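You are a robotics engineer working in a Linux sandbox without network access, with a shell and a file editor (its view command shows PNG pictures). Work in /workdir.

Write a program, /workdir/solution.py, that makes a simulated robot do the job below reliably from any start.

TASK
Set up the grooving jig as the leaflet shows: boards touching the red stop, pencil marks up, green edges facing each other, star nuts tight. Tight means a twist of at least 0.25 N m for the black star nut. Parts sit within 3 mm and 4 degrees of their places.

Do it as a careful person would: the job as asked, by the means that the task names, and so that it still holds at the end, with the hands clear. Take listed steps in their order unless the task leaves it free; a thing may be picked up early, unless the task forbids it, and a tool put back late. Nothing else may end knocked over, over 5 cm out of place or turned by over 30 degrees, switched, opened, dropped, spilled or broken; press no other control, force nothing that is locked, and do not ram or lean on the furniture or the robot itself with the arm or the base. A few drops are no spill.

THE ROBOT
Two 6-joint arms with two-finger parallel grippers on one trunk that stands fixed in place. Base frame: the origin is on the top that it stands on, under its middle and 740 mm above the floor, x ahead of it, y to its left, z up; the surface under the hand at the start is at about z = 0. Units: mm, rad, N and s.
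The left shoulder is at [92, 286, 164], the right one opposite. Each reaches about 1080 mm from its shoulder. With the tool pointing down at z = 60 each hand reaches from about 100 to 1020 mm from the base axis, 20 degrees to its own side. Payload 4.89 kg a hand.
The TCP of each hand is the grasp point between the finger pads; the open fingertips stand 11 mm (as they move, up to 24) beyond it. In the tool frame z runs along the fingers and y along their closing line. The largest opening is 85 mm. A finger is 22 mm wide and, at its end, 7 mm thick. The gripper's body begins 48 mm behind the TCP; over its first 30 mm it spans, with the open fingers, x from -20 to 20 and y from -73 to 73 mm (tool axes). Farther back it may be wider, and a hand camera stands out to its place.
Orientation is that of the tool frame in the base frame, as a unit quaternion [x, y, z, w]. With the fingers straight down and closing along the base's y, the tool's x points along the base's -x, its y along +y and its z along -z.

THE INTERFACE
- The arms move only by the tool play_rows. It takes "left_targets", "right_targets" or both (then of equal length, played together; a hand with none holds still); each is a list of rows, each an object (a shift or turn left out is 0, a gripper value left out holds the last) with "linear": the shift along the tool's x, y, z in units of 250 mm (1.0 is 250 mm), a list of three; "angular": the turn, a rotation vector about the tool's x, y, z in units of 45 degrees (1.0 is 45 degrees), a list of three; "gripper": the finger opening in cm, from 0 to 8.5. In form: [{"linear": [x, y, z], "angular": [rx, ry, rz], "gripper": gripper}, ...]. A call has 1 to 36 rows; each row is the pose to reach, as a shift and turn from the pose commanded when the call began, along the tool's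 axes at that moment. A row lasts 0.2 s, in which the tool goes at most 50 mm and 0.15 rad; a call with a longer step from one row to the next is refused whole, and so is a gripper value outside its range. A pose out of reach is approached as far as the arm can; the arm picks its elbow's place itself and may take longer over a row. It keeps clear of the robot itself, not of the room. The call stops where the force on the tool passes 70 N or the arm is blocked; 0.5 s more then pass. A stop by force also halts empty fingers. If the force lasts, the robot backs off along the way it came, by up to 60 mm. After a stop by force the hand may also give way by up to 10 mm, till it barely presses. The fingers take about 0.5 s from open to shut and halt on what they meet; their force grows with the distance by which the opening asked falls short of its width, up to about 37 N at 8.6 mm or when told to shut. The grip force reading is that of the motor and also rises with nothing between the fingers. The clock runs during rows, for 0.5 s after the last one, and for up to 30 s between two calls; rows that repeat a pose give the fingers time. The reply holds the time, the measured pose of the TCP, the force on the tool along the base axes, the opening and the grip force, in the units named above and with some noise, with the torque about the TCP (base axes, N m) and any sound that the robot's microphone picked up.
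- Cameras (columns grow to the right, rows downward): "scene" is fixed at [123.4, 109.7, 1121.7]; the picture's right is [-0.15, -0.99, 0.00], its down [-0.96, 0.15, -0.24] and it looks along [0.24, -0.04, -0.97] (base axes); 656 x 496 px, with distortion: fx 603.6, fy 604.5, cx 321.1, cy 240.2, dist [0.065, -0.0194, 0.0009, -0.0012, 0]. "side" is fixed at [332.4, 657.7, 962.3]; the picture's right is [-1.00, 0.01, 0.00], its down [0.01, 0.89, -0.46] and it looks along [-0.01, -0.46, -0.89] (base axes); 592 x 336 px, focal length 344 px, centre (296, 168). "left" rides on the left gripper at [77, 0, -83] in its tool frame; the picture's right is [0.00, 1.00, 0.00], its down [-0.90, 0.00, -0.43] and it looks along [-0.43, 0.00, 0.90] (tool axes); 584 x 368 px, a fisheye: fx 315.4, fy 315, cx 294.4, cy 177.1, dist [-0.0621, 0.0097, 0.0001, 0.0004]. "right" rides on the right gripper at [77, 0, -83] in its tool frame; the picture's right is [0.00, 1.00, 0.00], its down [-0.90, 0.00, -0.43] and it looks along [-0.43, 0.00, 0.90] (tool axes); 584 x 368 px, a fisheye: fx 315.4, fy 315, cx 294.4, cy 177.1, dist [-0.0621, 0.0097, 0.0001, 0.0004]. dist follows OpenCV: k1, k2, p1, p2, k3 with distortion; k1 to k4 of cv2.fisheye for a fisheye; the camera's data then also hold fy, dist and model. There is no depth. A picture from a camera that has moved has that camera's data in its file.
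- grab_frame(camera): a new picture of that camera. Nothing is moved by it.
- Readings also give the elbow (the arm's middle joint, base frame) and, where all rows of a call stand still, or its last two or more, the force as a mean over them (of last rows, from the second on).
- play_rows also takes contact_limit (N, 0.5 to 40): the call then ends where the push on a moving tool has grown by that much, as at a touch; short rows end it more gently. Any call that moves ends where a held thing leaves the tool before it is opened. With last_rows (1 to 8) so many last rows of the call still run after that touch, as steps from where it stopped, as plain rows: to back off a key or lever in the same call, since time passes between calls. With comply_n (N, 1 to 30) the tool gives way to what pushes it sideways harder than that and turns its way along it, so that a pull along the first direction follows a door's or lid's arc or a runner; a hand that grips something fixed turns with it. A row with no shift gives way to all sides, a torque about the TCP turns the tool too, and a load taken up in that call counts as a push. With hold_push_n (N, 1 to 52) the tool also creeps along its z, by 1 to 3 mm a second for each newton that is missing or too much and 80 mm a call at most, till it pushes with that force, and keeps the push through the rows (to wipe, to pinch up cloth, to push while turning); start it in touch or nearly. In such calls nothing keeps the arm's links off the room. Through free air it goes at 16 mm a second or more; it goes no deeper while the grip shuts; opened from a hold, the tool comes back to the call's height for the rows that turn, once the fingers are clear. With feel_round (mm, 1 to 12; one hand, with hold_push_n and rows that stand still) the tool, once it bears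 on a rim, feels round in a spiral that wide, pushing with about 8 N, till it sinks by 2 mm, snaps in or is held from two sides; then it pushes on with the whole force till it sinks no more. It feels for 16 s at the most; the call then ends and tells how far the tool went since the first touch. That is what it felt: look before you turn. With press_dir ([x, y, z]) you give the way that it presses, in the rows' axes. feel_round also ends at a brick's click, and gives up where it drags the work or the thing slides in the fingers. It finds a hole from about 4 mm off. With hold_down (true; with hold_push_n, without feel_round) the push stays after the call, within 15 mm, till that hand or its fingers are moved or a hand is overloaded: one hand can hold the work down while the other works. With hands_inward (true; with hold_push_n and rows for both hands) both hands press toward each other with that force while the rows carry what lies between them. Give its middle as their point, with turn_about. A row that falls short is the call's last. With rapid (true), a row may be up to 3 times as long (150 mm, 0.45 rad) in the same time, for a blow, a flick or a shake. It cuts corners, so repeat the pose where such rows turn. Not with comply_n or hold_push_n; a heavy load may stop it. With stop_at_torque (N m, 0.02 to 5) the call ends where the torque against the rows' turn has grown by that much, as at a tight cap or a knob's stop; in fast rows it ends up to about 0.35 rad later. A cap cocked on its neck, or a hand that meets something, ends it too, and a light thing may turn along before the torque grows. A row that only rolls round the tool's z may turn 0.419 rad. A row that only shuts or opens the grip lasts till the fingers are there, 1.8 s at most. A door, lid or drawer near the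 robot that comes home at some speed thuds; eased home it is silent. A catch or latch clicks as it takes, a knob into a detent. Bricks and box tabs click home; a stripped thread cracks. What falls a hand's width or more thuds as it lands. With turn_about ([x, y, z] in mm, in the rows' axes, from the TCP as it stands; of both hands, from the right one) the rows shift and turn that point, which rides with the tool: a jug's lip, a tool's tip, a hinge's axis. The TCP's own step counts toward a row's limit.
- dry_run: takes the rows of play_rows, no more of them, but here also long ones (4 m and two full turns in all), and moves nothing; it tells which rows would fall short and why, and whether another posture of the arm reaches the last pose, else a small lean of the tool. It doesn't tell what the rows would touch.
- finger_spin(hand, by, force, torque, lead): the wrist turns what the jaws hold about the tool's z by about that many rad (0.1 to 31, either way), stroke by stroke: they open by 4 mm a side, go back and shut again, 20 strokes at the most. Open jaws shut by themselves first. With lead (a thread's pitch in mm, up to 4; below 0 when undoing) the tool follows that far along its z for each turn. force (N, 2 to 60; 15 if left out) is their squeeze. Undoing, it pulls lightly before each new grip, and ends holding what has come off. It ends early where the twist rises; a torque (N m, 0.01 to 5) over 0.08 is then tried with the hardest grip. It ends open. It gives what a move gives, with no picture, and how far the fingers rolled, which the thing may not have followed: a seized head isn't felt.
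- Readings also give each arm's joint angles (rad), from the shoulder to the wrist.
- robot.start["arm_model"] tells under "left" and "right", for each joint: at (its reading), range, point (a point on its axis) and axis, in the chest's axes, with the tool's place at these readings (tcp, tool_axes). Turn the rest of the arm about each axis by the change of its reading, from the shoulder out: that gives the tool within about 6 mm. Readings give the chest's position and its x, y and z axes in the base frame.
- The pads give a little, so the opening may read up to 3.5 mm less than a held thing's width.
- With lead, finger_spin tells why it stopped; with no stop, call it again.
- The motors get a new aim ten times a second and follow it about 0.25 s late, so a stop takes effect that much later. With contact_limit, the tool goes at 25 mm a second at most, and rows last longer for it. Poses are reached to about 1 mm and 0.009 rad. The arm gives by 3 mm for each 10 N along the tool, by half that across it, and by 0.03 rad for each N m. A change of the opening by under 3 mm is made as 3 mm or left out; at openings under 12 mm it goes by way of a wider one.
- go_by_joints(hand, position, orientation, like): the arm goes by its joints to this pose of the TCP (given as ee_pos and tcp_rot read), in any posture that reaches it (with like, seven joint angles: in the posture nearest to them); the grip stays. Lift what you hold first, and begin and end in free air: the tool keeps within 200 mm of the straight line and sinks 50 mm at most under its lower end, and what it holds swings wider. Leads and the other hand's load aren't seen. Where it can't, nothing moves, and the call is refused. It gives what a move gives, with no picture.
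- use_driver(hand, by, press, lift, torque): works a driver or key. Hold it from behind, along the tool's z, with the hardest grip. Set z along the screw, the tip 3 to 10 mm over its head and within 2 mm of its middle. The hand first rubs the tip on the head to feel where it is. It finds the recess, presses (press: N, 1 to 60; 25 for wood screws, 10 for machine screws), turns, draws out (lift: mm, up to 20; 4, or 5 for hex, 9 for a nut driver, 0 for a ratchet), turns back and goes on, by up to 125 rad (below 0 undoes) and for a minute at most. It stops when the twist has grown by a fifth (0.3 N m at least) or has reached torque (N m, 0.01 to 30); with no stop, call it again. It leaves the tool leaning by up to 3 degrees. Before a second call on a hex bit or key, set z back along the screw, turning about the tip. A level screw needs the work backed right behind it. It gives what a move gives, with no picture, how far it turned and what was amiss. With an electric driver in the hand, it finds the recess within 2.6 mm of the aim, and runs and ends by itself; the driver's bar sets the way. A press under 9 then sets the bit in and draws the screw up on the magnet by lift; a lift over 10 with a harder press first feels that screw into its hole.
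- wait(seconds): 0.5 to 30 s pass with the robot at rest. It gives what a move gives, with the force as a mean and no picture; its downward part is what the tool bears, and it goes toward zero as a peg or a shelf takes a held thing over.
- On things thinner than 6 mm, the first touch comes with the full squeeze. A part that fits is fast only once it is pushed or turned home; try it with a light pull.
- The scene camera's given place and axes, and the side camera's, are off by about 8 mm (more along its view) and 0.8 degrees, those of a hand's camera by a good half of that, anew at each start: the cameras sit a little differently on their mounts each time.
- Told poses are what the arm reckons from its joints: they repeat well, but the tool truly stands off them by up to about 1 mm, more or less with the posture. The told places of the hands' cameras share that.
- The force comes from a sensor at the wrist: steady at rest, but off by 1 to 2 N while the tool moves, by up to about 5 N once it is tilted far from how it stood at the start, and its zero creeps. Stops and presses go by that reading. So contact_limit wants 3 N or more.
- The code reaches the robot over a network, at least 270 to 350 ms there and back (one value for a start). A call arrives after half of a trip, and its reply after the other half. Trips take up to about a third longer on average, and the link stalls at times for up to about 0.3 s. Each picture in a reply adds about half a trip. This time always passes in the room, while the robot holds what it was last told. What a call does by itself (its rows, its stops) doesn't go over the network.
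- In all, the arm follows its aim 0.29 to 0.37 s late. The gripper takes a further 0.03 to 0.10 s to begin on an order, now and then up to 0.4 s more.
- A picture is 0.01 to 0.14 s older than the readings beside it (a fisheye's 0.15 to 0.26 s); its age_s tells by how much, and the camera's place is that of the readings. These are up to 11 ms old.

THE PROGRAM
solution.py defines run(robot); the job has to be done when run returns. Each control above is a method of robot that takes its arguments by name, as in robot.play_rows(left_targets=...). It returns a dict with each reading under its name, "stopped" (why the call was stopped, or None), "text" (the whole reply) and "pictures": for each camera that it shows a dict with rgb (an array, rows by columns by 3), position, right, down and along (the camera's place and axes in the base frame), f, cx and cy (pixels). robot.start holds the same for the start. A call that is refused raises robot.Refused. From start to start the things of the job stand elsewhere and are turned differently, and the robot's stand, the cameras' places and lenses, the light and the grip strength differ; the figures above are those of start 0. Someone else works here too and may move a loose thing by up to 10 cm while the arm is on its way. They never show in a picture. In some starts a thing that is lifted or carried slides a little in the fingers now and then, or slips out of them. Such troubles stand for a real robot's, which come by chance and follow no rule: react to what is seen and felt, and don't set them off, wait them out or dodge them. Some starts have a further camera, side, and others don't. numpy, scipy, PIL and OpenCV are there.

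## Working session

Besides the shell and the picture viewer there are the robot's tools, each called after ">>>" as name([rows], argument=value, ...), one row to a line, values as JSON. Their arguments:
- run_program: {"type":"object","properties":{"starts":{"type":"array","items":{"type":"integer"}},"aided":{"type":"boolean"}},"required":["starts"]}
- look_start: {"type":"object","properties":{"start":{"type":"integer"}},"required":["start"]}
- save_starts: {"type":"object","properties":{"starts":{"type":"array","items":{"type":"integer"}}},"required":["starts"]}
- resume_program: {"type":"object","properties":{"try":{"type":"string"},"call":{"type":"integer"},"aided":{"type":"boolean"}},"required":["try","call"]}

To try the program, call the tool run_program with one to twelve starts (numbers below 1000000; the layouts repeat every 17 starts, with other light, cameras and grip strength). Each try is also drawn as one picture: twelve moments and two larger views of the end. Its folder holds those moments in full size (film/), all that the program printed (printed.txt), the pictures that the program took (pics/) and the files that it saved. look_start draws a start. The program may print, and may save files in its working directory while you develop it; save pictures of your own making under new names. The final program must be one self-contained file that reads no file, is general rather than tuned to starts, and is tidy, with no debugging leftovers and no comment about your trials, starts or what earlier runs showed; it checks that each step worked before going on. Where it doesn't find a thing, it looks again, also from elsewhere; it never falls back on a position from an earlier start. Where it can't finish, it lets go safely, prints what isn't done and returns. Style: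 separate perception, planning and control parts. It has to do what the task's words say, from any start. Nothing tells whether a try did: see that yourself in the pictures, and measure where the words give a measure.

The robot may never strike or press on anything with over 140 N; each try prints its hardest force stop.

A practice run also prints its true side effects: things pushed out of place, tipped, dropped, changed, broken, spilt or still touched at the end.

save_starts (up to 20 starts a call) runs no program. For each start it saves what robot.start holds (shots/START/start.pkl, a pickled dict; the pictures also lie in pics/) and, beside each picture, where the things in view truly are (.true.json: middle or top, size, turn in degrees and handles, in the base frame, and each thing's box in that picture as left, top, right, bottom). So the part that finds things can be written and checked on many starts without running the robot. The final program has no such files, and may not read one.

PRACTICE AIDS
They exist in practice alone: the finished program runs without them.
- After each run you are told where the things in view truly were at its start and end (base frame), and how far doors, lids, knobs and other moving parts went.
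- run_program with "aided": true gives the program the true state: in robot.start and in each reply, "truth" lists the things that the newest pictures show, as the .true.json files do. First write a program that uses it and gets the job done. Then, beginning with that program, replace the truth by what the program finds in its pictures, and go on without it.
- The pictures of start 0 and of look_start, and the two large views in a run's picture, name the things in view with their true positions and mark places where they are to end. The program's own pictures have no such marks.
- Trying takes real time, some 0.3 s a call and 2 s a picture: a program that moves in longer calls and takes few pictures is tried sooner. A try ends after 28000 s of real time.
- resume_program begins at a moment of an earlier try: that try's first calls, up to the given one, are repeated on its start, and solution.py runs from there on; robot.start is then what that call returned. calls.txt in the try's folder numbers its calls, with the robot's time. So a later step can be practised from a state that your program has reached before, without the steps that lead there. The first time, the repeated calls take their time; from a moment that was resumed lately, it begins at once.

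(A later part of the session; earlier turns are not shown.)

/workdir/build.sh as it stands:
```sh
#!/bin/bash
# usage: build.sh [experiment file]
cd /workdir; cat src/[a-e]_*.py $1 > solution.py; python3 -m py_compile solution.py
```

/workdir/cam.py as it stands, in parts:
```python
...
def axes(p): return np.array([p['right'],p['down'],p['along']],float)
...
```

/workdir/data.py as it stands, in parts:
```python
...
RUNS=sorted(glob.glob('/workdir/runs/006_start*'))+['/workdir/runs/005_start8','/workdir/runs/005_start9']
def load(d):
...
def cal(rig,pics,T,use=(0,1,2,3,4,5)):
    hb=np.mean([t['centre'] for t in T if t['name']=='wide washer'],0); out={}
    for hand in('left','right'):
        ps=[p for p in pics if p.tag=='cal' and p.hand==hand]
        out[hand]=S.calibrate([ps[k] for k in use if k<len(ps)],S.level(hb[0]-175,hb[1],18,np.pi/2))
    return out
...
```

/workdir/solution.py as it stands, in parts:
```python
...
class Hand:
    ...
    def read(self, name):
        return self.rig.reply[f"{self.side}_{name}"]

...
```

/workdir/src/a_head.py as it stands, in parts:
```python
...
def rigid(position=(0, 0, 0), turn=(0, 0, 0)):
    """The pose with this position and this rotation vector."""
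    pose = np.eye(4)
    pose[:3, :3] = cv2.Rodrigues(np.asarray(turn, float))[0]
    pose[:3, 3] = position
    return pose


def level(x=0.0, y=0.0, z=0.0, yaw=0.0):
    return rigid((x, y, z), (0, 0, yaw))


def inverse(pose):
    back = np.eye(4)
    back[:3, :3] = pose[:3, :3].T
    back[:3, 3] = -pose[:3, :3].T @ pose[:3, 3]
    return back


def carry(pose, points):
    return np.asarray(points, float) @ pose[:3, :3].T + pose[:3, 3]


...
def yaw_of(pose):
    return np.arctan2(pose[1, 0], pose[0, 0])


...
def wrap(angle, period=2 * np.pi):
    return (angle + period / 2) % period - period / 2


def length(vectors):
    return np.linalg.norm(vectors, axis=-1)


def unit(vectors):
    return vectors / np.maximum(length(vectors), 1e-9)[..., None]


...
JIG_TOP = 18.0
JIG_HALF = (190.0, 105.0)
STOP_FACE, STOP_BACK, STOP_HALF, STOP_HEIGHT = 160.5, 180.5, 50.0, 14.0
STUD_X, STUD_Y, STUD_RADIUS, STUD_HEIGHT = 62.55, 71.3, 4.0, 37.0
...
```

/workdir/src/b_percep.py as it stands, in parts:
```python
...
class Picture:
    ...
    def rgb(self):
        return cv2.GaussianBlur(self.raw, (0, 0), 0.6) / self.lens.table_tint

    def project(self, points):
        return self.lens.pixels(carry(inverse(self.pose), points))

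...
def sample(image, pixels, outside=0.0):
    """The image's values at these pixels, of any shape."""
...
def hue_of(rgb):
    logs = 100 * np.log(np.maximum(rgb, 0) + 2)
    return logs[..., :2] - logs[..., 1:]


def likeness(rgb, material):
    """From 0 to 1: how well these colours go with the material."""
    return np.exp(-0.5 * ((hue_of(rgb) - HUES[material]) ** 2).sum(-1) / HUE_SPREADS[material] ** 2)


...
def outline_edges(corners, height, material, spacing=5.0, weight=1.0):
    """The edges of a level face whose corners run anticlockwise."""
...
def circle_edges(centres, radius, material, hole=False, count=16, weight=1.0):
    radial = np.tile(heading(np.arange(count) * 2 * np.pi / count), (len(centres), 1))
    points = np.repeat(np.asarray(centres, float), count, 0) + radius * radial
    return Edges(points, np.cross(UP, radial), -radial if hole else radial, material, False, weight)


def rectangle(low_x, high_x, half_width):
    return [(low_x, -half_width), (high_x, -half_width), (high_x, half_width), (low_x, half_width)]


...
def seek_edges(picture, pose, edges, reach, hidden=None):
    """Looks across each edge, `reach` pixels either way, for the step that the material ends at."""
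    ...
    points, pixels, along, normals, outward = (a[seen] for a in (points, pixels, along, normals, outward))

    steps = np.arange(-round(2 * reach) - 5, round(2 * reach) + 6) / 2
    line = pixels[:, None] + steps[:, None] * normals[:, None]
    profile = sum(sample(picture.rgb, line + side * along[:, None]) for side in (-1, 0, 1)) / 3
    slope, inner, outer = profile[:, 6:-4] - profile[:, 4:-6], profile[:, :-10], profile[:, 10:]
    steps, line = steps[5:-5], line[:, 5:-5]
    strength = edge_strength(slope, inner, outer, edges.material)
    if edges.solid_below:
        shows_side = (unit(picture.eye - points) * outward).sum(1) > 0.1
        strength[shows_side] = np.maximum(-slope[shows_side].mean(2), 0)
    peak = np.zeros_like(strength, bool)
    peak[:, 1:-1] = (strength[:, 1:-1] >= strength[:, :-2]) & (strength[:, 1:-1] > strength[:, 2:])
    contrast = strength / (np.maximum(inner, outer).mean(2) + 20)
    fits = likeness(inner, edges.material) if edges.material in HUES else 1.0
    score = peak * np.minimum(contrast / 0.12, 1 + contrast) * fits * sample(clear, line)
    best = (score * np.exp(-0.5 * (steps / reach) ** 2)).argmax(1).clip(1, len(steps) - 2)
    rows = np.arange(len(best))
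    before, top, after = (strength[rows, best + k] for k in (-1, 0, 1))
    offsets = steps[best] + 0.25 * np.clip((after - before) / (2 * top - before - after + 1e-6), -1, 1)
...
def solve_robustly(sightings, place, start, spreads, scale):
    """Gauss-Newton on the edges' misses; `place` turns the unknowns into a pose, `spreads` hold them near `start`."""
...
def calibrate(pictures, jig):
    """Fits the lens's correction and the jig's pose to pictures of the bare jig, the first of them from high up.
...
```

View /workdir/v/a.png

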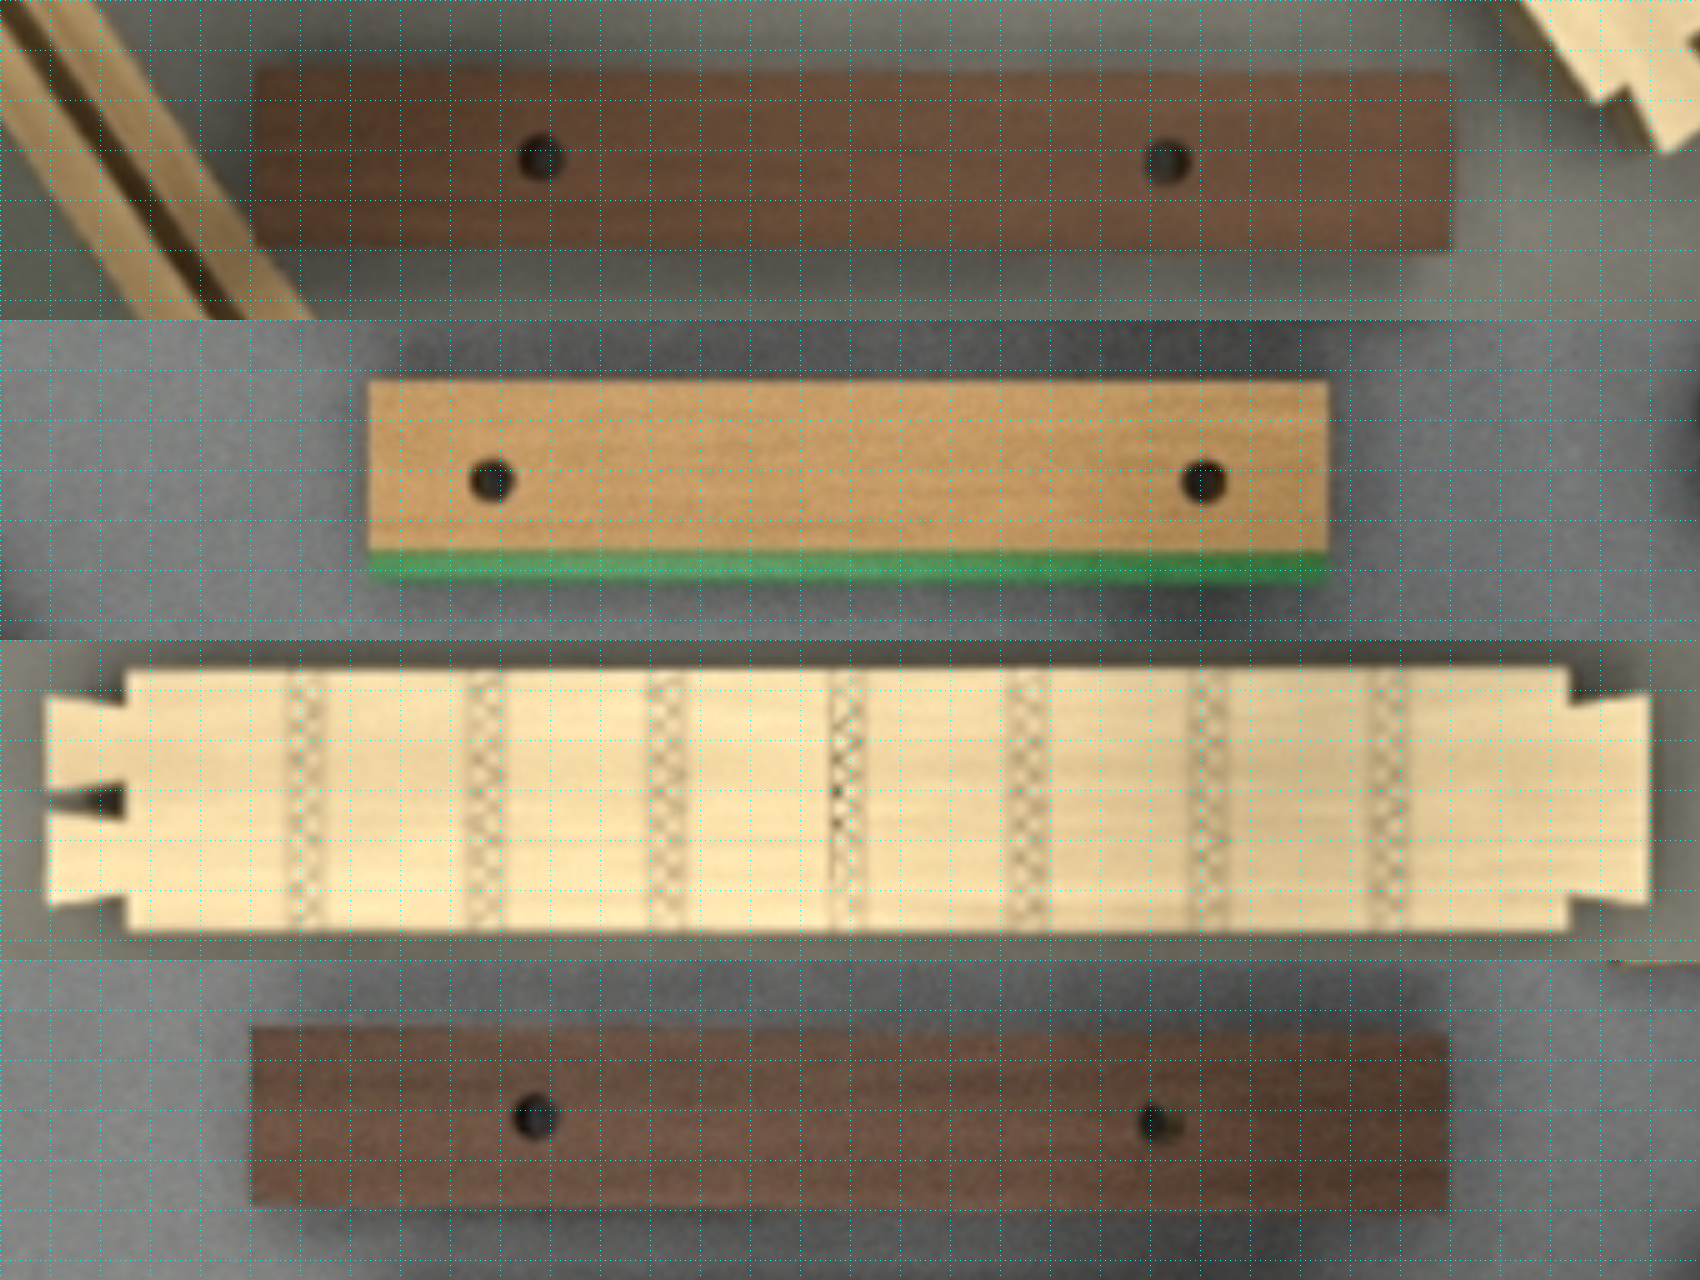

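```bash
cd /workdir
cat >> src/a_head.py <<'E'


@dataclass(eq=False)
class Kind:
    """A kind of part. The frame of a flat part lies in the middle of its top, with x along it."""
    name: str
    length: float
    width: float
    thickness: float
    material: str
    hole_offset: float = 0.0
    mark: tuple = ()     # a material, and the spots where it shows only if the part lies the right way round

    @property
    def block(self):
        return np.array([(-self.length / 2, -self.width / 2, -self.thickness), (self.length / 2, self.width / 2, 0)])


BOARD = Kind("board", 320, 52, 16, "maple", mark=("maple", [(x, y, 0) for x in (-147, -149, -151) for y in (-1, 0, 1)]))
STRIP = Kind("fence strip", 240, 36, 16, "walnut", STUD_X)
RAIL = Kind("guide rail", 192, 40, 12, "beech", STUD_Y, ("green", [(x, -17, 0) for x in range(-90, 91, 10)]))
WASHER = Kind("washer", 24, 24, 2, "grey")
NUT = Kind("star nut", 39, 39, 25, "black")
HARDWARE_BOARD = Kind("hardware board", 400, 52, 9, "plywood")
HOLE_RADIUS, GREEN_BAND, PENCIL_SPACING = 4.5, 6.0, 36.0
LEAFLET_WIDTH, LEAFLET_LENGTH, LEAFLET_SLOPE = 420.0, 297.0, np.radians(63)
E
cat >> src/b_percep.py <<'E'


# ---------------------------------------------------------------------------- searching the table

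class Mosaic:
    """Pictures laid on one level of the table, for finding shapes by their material."""

    def __init__(self, pictures, height, centre=(330, 0), half=(430, 800), cell=3.0):
        self.cell, self.height = cell, height
        xs, ys = (np.arange(middle - span, middle + span, cell) for middle, span in zip(centre, half))
        self.points = np.stack(np.meshgrid(xs, ys, [height], indexing="ij"), -1)[:, :, 0]
        self.layers = []
        for picture in pictures:
            pixels = picture.project(self.points)
            steepness = unit(picture.eye - self.points)[..., 2]
            weight = sample(picture.clear, pixels) * (steepness > 0.5) * steepness ** 6
            self.layers.append((sample(picture.rgb, pixels), weight.astype(np.float32)))
        self.weight = sum(weight for _, weight in self.layers) + 1e-6

    def blend(self, measure):
        return sum(measure(rgb, weight > 0) * weight for rgb, weight in self.layers) / self.weight

    def evidence(self, material):
        """+1 where the material shows, -1 where another does, 0 where nothing is seen."""
        measure = {"paper": paper_likeness}.get(material, lambda rgb, seen: np.minimum(2 * likeness(rgb, material), 1))
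        return self.blend(lambda rgb, seen: 2 * measure(rgb, seen) - 1).astype(np.float32)

    def match(self, patches, yaws):
        """The best score and yaw at each cell, for a shape made of (material, test on x and y, weight) patches."""
        reach = np.arange(-80, 81) * self.cell
        offsets = np.stack(np.meshgrid(reach, reach, [0], indexing="ij"), -1)[:, :, 0]
        evidence = {material: self.evidence(material) for material in {patch[0] for patch in patches}}
        best, best_yaw = np.full(self.weight.shape, -np.inf), np.zeros(self.weight.shape)
        for yaw in yaws:
            local = carry(level(yaw=-yaw), offsets)
            kernels = dict.fromkeys(evidence, 0)
            for material, test, weight in patches:
                inside = test(local[..., 0], local[..., 1])
                kernels[material] = kernels[material] + weight * inside / inside.sum()
            score = sum(cv2.filter2D(evidence[material], -1, kernel.astype(np.float32), borderType=cv2.BORDER_CONSTANT)
                        for material, kernel in kernels.items())
            best_yaw[score > best] = yaw
            best = np.maximum(best, score)
        return best, best_yaw

    def peaks(self, scores, least, apart, count):
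        """The cells with the highest scores, best first."""
        scores, cells = scores.copy(), []
        while len(cells) < count and scores.max() > least:
            cells.append(np.unravel_index(scores.argmax(), scores.shape))
            scores[apart(cells[-1])] = -np.inf
        return cells

    def find(self, patches, half, period, least, count, step=np.radians(4), around=0.0):
        """The poses at which a shape of about this half length and width lies."""
        scores, yaws = self.match(patches, around + np.arange(-period / 2, period / 2, step))

        def pose(cell):
            return level(*self.points[cell], yaws[cell])

        def apart(cell):
            return (abs(carry(inverse(pose(cell)), self.points)[..., :2]) < np.multiply(half, 1.7)).all(-1)

        return [pose(cell) for cell in self.peaks(scores, least, apart, count)]


def box_test(half_length, half_width, middle=(0, 0)):
    return lambda x, y: (abs(x - middle[0]) <= half_length) & (abs(y - middle[1]) <= half_width)


def slab_patches(material, half_length, half_width):
    """A rectangle of the material with none of it along its sides or beyond its ends."""
    return [(material, box_test(half_length, half_width), 0.6),
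            (material, lambda x, y: (abs(x) <= half_length) & (abs(abs(y) - half_width - 8) <= 4), -0.25),
            (material, lambda x, y: (abs(y) <= half_width) & (abs(abs(x) - half_length - 8) <= 6), -0.15)]


def table_brightness(rgb, seen):
    """How bright the grey table is in these colours, or would be, judged by the wood."""
    brightness = rgb.mean(-1)
    values = np.r_[brightness[seen & (likeness(rgb, "grey") > 0.5)],
                   brightness[seen & (likeness(rgb, "plywood") > 0.5)] / 1.31]
    return np.percentile(values, 60) if len(values) else 128.0


def paper_likeness(rgb, seen):
    pale = length(hue_of(rgb) - (2, 5)) < 9
    return pale * np.clip((rgb.mean(-1) / table_brightness(rgb, seen) - 1.05) / 0.15, 0, 1)


def find_jig(pictures):
    stop = ("red", box_test((STOP_BACK - STOP_FACE) / 2, STOP_HALF, ((STOP_FACE + STOP_BACK) / 2, 0)), 0.4)
    found = Mosaic(pictures, JIG_TOP, cell=4).find(slab_patches("plywood", *JIG_HALF) + [stop], JIG_HALF, 2 * np.pi, 0.75, 1)
    return found[0] if found else None


def find_leaflet(pictures, jig):
    """The middle of the leaflet's lower edge; its x points away from the robot."""
    half = LEAFLET_WIDTH / 2
    patches = [("paper", box_test(8, half, (10, 0)), 0.4), ("paper", box_test(8, half, (-10, 0)), -0.4),
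               ("paper", lambda x, y: (abs(x - 10) <= 8) & (abs(abs(y) - half - 14) <= 10), -0.2)]
    mosaic = Mosaic(pictures, 0.0, jig[:2, 3] + (260, 0), (150, 520))
    found = mosaic.find(patches, (50, half), np.radians(24), 0.3, 1, np.radians(1))
    return found[0] if found else None


# ---------------------------------------------------------------------------- flat parts

def flat_edges(kind):
    half, side = kind.length / 2, kind.width / 2
    if kind is BOARD:
        lower = [(-half, -21), (-144.2, -19), (-144.2, -side), (144.2, -side), (144.2, -19), (half, -21)]
        return [outline_edges(lower + [(x, -y) for x, y in lower[::-1]], 0, kind.material, 4)]
    corners = rectangle(-half, half, side)
    if kind is RAIL:
        corners[:2] = [(x, y + GREEN_BAND) for x, y in corners[:2]]
    model = [outline_edges(corners, 0, kind.material, 4)]
    if kind is RAIL:
        model[0].solid_below = model[0].outward[:, 1] > -0.5
    if kind.hole_offset:
        centres = [(-kind.hole_offset, 0, 0), (kind.hole_offset, 0, 0)]
        model.append(circle_edges(centres, HOLE_RADIUS, kind.material, hole=True, count=24))
    return model


def fit_edges(model, pictures, guess, spreads, reaches, hidden=None):
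    """Moves `guess` till the model's edges lie on those in the pictures.

    `spreads` tell how far it may shift along and turn about its own axes. `model` gives the edges for an eye
    in the thing's frame. Returns the pose, the share of the edges sought that were found there, and their number."""
    def place(values):
        return guess @ rigid(values[:3], values[3:])

    values = np.zeros(6)
    for reach in reaches:
        pose = place(values)
        sightings = [seek_edges(picture, pose, edges, reach, hidden and hidden(picture))
                     for picture in pictures for edges in model(carry(inverse(pose), picture.eye))]
        values, misses = solve_robustly(sightings, place, (values, np.zeros(6)), np.array(spreads), max(reach / 4, 0.5))
    found = int((abs(misses) < 1.2).sum())
    return place(values), found / max(sum(sighting.sought for sighting in sightings), 1), found


def mark_contrast(kind, pictures, pose):
    """Above zero if the part lies the way round that `pose` says, below if the other way; zero if that can't be seen."""
    material, spots = kind.mark
    sides = []
    for turn in (0, np.pi):
        points = carry(pose @ level(yaw=turn), spots)
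        total = weights = 0.0
        for picture in pictures:
            pixels = picture.project(points)
            weight = sample(picture.clear, pixels) * unit(picture.eye - points)[:, 2] ** 4 / length(picture.eye - points) ** 2
            colours = sample(picture.rgb, pixels)
            shows = likeness(colours, material)
            if material == kind.material:
                beside = np.maximum(*(sample(picture.rgb, picture.project(points + side * pose[:3, 1])).mean(-1) for side in (-10, 10)))
                shows = np.clip((colours.mean(-1) / (beside + 1) - 0.6) / 0.3, 0, 1)
            total, weights = total + (weight * shows).sum(), weights + weight.sum()
        sides.append(total / weights if weights > 0 else 0.5)
    return sides[0] - sides[1]


def right_way_round(kind, pictures, pose):
    return pose @ level(yaw=np.pi) if kind.mark and mark_contrast(kind, pictures, pose) < 0 else pose


def fit_flat(kind, pictures, guess, spreads=(10, 10, 0.3, 1e-3, 1e-3, 0.06), reaches=(10, 5, 2.5, 2.5)):
    edges = flat_edges(kind)
    return fit_edges(lambda eye: edges, pictures, guess, spreads, reaches)


def find_flat(kind, pictures, count, height=None, **region):
    """The poses of up to `count` parts of this kind that lie level with their tops at `height`."""
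    half = (kind.length / 2, kind.width / 2 - (GREEN_BAND / 2 if kind is RAIL else 0))
    mosaic = Mosaic(pictures, height or kind.thickness, **region)
    poses = []
    for pose in mosaic.find(slab_patches(kind.material, *half), half, np.pi, 0.4, count + 2):
        ways = [pose @ level(yaw=turn) @ level(y=half[1] - kind.width / 2) for turn in ((0, np.pi) if kind is RAIL else (0,))]
        fits = [fit_flat(kind, pictures, way) for way in ways]
        pose, share, _ = max(fits, key=lambda fit: mark_contrast(kind, pictures, fit[0]) if kind is RAIL else 0)
        if share > 0.35 and (kind is not RAIL or mark_contrast(kind, pictures, pose) > 0.2):
            poses.append(right_way_round(kind, pictures, pose))
    return poses[:count]
E
python3 - <<'E'
s=open('/workdir/src/b_percep.py').read()
s=s.replace('''    if edges.solid_below:
        shows_side = (unit(picture.eye - points) * outward).sum(1) > 0.1
        strength[shows_side] = np.maximum(-slope[shows_side].mean(2), 0)
''','''    shows_side = ((unit(picture.eye - points) * outward).sum(1) > 0.1) & np.resize(edges.solid_below, seen.shape)[seen]
    strength[shows_side] = np.maximum(-slope[shows_side].mean(2), 0)
''')
open('/workdir/src/b_percep.py','w').write(s)
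E
./build.sh; cat > t_flat.py <<'E'
from data import *
from solution import *
import time
def err(kind,P,T):
    ts=[t for t in T if kind.name in t['name'] and (kind is not BOARD or 'maple' in t['name'])]
    t=min(ts,key=lambda t:length(P[:2,3]-t['centre'][:2]))
    off={BOARD:180,RAIL:-90}.get(kind,0)
    return np.r_[P[:2,3]-t['centre'][:2],np.degrees(wrap(yaw_of(P)-np.radians(t['yaw']+off),2*np.pi if kind.mark else np.pi))].round(1)
for d in RUNS:
    s,rig,pics,T=load(d); sv=[p for p in pics if p.tag=='survey']; t0=time.time()
    J=find_jig(sv); t1=time.time()
    C=cal(rig,pics,T); t2=time.time()
    o=f"{s} jig {(J[:2,3]-C['left'][0][:2,3]).round()} {np.degrees(yaw_of(J)):.0f}"
    Lf=find_leaflet(sv,C['left'][0]); t=[t for t in T if 'leaflet' in t['name']]
    if t and Lf is not None: t=t[0]; o+=f" leaf {(Lf[:2,3]-carry(level(*t['centre'],np.radians(t['yaw']+90)),(-96.5,0,0))[:2]).round()} {np.degrees(yaw_of(Lf))-t['yaw']-90:.0f}"
    else: o+=' leaf '+str(Lf is not None)
    for k in(BOARD,STRIP,RAIL,HARDWARE_BOARD):
        o+=' '+k.name[0]+':'+''.join(str(err(k,P,T)) for P in find_flat(k,sv,3 if k is not HARDWARE_BOARD else 1))
    print(o.replace('  ',' ').replace('[ ','['),'t',round(t1-t0,1),round(t2-t1,1),round(time.time()-t2,1))
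E
python3 t_flat.py
```

```text
1 jig [3. -0.] 92 leaf [1. 1.] -1 b:[-1.2 -0.2 -0.2][-0.8 0.7 0.1] f:[-1.3 -0.  0.3][-1.2 0.8 -0.3] g:[-0.8 0.6 -0.5][-1.1 0.6 -0.2] h:[-0.9 0. -0.1] t 1.2 0.9 2.8
14 jig [0. 2.] 92 leaf [1. 2.] 0 b:[-0.3 0.4 0.2][0.1 0.7 -0. ] f:[-0.4 1.  0.4][0.3 0.9 -0.1] g:[1.4 1.3 -0.9][0.4 1.5 -0.3] h:[-0.4 0.8 0.2] t 1.1 0.8 2.6
16 jig [-10. -4.] 92 leaf [3. 0.] 0 b:[-0.3 -0.2 0.1][-0.7 -0.3 0.5] f:[-0.4 -0.5 0.4][-0.3 0.1 0.3] g:[0.3 0.3 0.2][0.5 0.4 0. ] h:[0.1 -0.4 -0.1] t 1.1 0.9 2.7
3 jig [-2. -5.] 92 leaf [1. 4.] 0 b:[-0.7 -0.1 0.3][-0.5 0.2 0. ] f:[-1.2 -0.1 -0.2][-0.4 1. -0.4] g:[0.7 0.7 -1.6][-0.3 0.4 -0.1] h:[0.1 0. -0.1] t 1.1 0.8 2.4
32 jig [-0. 2.] 92 leaf [2. -4.] 0 b:[1.3 -0.6 0.1][1.3 -1.  0.4] f:[0.8 -1.1 -0.2][-0.2 -0.8 0.4] g:[0.9 -0.5 -0.2][-0.3 -0.5 0.1] h:[1.2 -0.7 -0.1] t 1.0 0.8 2.5
36 jig [-2. 4.] 92 leaf [6. 3.] -2 b:[-0.3 0.9 0.3][0. 0.7 0.1] f:[-0.4 0.7 0.3][-0.3 2.  0.7] g:[-0.3 1.2 0. ][-0.5 2.  0.3] h:[-0.3 1.5 0. ] t 1.0 0.7 2.3
40 jig [-3. -1.] 92 leaf [2. -3.] 0 b:[-0.3 1.2 0.5][0.3 0.7 0.2] f:[0.2 1.1 0.4][0.5 1.1 -0.1] g:[0.6 0.6 0.4][-0.1 0.9 -0.1] h:[0.2 1.2 0.1] t 1.0 0.7 2.3
51 jig [2. -7.] 88 leaf [1. 1.] 0 b:[0.1 -0.8 0.1][0.7 -1.3 0.6] f:[-0.4 -0.6 0.6][0.7 -0.8 0.1] g:[-0. -0.9 -0.4][-0. -0.9 -0.5] h:[-0.1 -0.5 0.1] t 0.9 0.7 2.2
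7 jig [-1. -3.] 88 leaf [1. -5.] 0 b:[-0.7 -0.5 -0.5][-0.1 -0.7 -0.2] f:[0. -0.2 -0.3][-0.6 -1.4 -0.1] g:[-0.9 -0.3 0.2][-0.3 -0.5 0.2] h:[-0.5 -0.7 0.4] t 0.9 0.7 2.5
8 jig [0. 2.] 92 leaf [3. 1.] 0 b:[-0.6 0.2 0. ][-0.7 0.9 0.2] f:[-0.5 0.8 0.1][1.1 0.3 -0.6] g:[-0.5 -0.1 -0.3][0.3 -0.1 -0.4] h:[0.4 1.3 0.3] t 1.0 0.7 2.3
9 jig [-5. -4.] 88 leaf [1. -3.] 0 b:[-1.2 -0.5 -0.1][-0.2 -0.1 -0.3] f:[-1.1 -0.3 0.2][-1.  0.7 -0.4] g:[-1.2 0.4 0.2][-0.9 0.3 0.4] h:[-0.9 -0.2 0. ] t 1.0 0.7 2.4
```

```bash
cd /workdir && cat build.sh && wc -l src/*.py && cat src/a_head.py
```

```text
#!/bin/bash
# usage: build.sh [experiment file]
cd /workdir; cat src/[a-e]_*.py $1 > solution.py; python3 -m py_compile solution.py
  161 src/a_head.py
  485 src/b_percep.py
   95 src/c_plan.py
   73 src/d_control.py
  814 total
"""Sets up the grooving jig: two boards, two fence strips, two guide rails, four washers, four star nuts.

Units are mm, rad, N and s. A pose is a 4 x 4 matrix in the robot's base frame.
The file has five parts: geometry, perception, planning, control and the job itself.
"""
import itertools
from dataclasses import dataclass
from functools import cached_property

import cv2
import numpy as np
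from scipy import ndimage
from scipy.optimize import least_squares
from scipy.spatial.transform import Rotation


# ======================================================================================
# Geometry
# ======================================================================================

UP = np.array([0.0, 0.0, 1.0])


def rigid(position=(0, 0, 0), turn=(0, 0, 0)):
    """The pose with this position and this rotation vector."""
    pose = np.eye(4)
    pose[:3, :3] = cv2.Rodrigues(np.asarray(turn, float))[0]
    pose[:3, 3] = position
    return pose


def level(x=0.0, y=0.0, z=0.0, yaw=0.0):
    return rigid((x, y, z), (0, 0, yaw))


def inverse(pose):
    back = np.eye(4)
    back[:3, :3] = pose[:3, :3].T
    back[:3, 3] = -pose[:3, :3].T @ pose[:3, 3]
    return back


def carry(pose, points):
    return np.asarray(points, float) @ pose[:3, :3].T + pose[:3, 3]


def shifted(pose, shift):
    moved = pose.copy()
    moved[:3, 3] += shift
    return moved


def turn_of(pose):
    return Rotation.from_matrix(pose[:3, :3]).as_rotvec()


def yaw_of(pose):
    return np.arctan2(pose[1, 0], pose[0, 0])


def tilt_of(pose):
    return np.arccos(np.clip(pose[2, 2], -1, 1))


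def wrap(angle, period=2 * np.pi):
    return (angle + period / 2) % period - period / 2


def length(vectors):
    return np.linalg.norm(vectors, axis=-1)


def unit(vectors):
    return vectors / np.maximum(length(vectors), 1e-9)[..., None]


def heading(angle):
    return np.stack([np.cos(angle), np.sin(angle), np.zeros_like(angle)], -1)


def turn_between(start, end):
    """The shortest rotation vector that takes one unit vector to another."""
    axis = np.cross(start, end)
    if length(axis) < 1e-6 and np.dot(start, end) < 0:
        return np.pi * unit(np.cross(start, (0.6, 0.8, 0.1)))
    return unit(axis) * np.arctan2(length(axis), np.dot(start, end))


# ---------------------------------------------------------------------------- the hand

FINGERS_DOWN = np.diag([-1.0, 1.0, -1.0, 1.0])
CAMERA_LEAN = np.radians(25.45)
CAMERA_MOUNT = np.array([[0, -np.cos(CAMERA_LEAN), -np.sin(CAMERA_LEAN), 76.8],
                         [1, 0, 0, 0],
                         [0, -np.sin(CAMERA_LEAN), np.cos(CAMERA_LEAN), -83.6],
                         [0, 0, 0, 1]])
FULL_GAP = 85.0


def tool_pose(position, yaw=0.0, pitch=0.0):
    """Fingers down; the camera looks toward `yaw`, and `pitch` lifts the fingers that way."""
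    return rigid(position, (0, 0, yaw)) @ rigid(turn=(0, -pitch, 0)) @ FINGERS_DOWN


def tip_reach(gap):
    """How far the fingertips stand beyond the TCP at this opening."""
    return float(np.interp(gap, (0, 10, 24, 36, 52, 70, 85), (23.8, 24.0, 23.7, 22.9, 20.5, 15.8, 11.3)))


def hand_blocks(gap):
    """The gripper as boxes (low corner, high corner) in the tool frame."""
    tip, half = tip_reach(gap), gap / 2
    blocks = [((-20, -46 - 0.32 * gap, -78), (20, 46 + 0.32 * gap, -48)),
              ((-38, -45, -142), (38, 45, -78))]
    for low, high, width, inner, outer in ((-10, 0, 11, 0, 7.5), (-22, -10, 11, 0, 13),
                                           (-38, -22, 11, 0, 17), (-48 - tip, -38, 20, -2, 33)):
        blocks.append(((-width, half + inner, tip + low), (width, half + outer, tip + high)))
        blocks.append(((-width, -half - outer, tip + low), (width, -half - inner, tip + high)))
    return np.array(blocks, float)


def block_corners(low, high):
    return np.array(list(itertools.product(*zip(low, high))), float)


# ---------------------------------------------------------------------------- the kit
# The jig's frame lies in the middle of its top, with x toward the red stop.

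JIG_TOP = 18.0
JIG_HALF = (190.0, 105.0)
STOP_FACE, STOP_BACK, STOP_HALF, STOP_HEIGHT = 160.5, 180.5, 50.0, 14.0
STUD_X, STUD_Y, STUD_RADIUS, STUD_HEIGHT = 62.55, 71.3, 4.0, 37.0
CORNER_SIGNS = np.array([(1, 1, 0), (1, -1, 0), (-1, 1, 0), (-1, -1, 0)], float)
STUDS = CORNER_SIGNS * (STUD_X, STUD_Y, 0)
SCREWS = CORNER_SIGNS * (172.2, 88.1, 0)


@dataclass(eq=False)
class Kind:
    """A kind of part. The frame of a flat part lies in the middle of its top, with x along it."""
    name: str
    length: float
    width: float
    thickness: float
    material: str
    hole_offset: float = 0.0
    mark: tuple = ()     # a material, and the spots where it shows only if the part lies the right way round

    @property
    def block(self):
        return np.array([(-self.length / 2, -self.width / 2, -self.thickness), (self.length / 2, self.width / 2, 0)])


BOARD = Kind("board", 320, 52, 16, "maple", mark=("maple", [(x, y, 0) for x in (-147, -149, -151) for y in (-1, 0, 1)]))
STRIP = Kind("fence strip", 240, 36, 16, "walnut", STUD_X)
RAIL = Kind("guide rail", 192, 40, 12, "beech", STUD_Y, ("green", [(x, -17, 0) for x in range(-90, 91, 10)]))
WASHER = Kind("washer", 24, 24, 2, "grey")
NUT = Kind("star nut", 39, 39, 25, "black")
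HARDWARE_BOARD = Kind("hardware board", 400, 52, 9, "plywood")
HOLE_RADIUS, GREEN_BAND, PENCIL_SPACING = 4.5, 6.0, 36.0
LEAFLET_WIDTH, LEAFLET_LENGTH, LEAFLET_SLOPE = 420.0, 297.0, np.radians(63)
```

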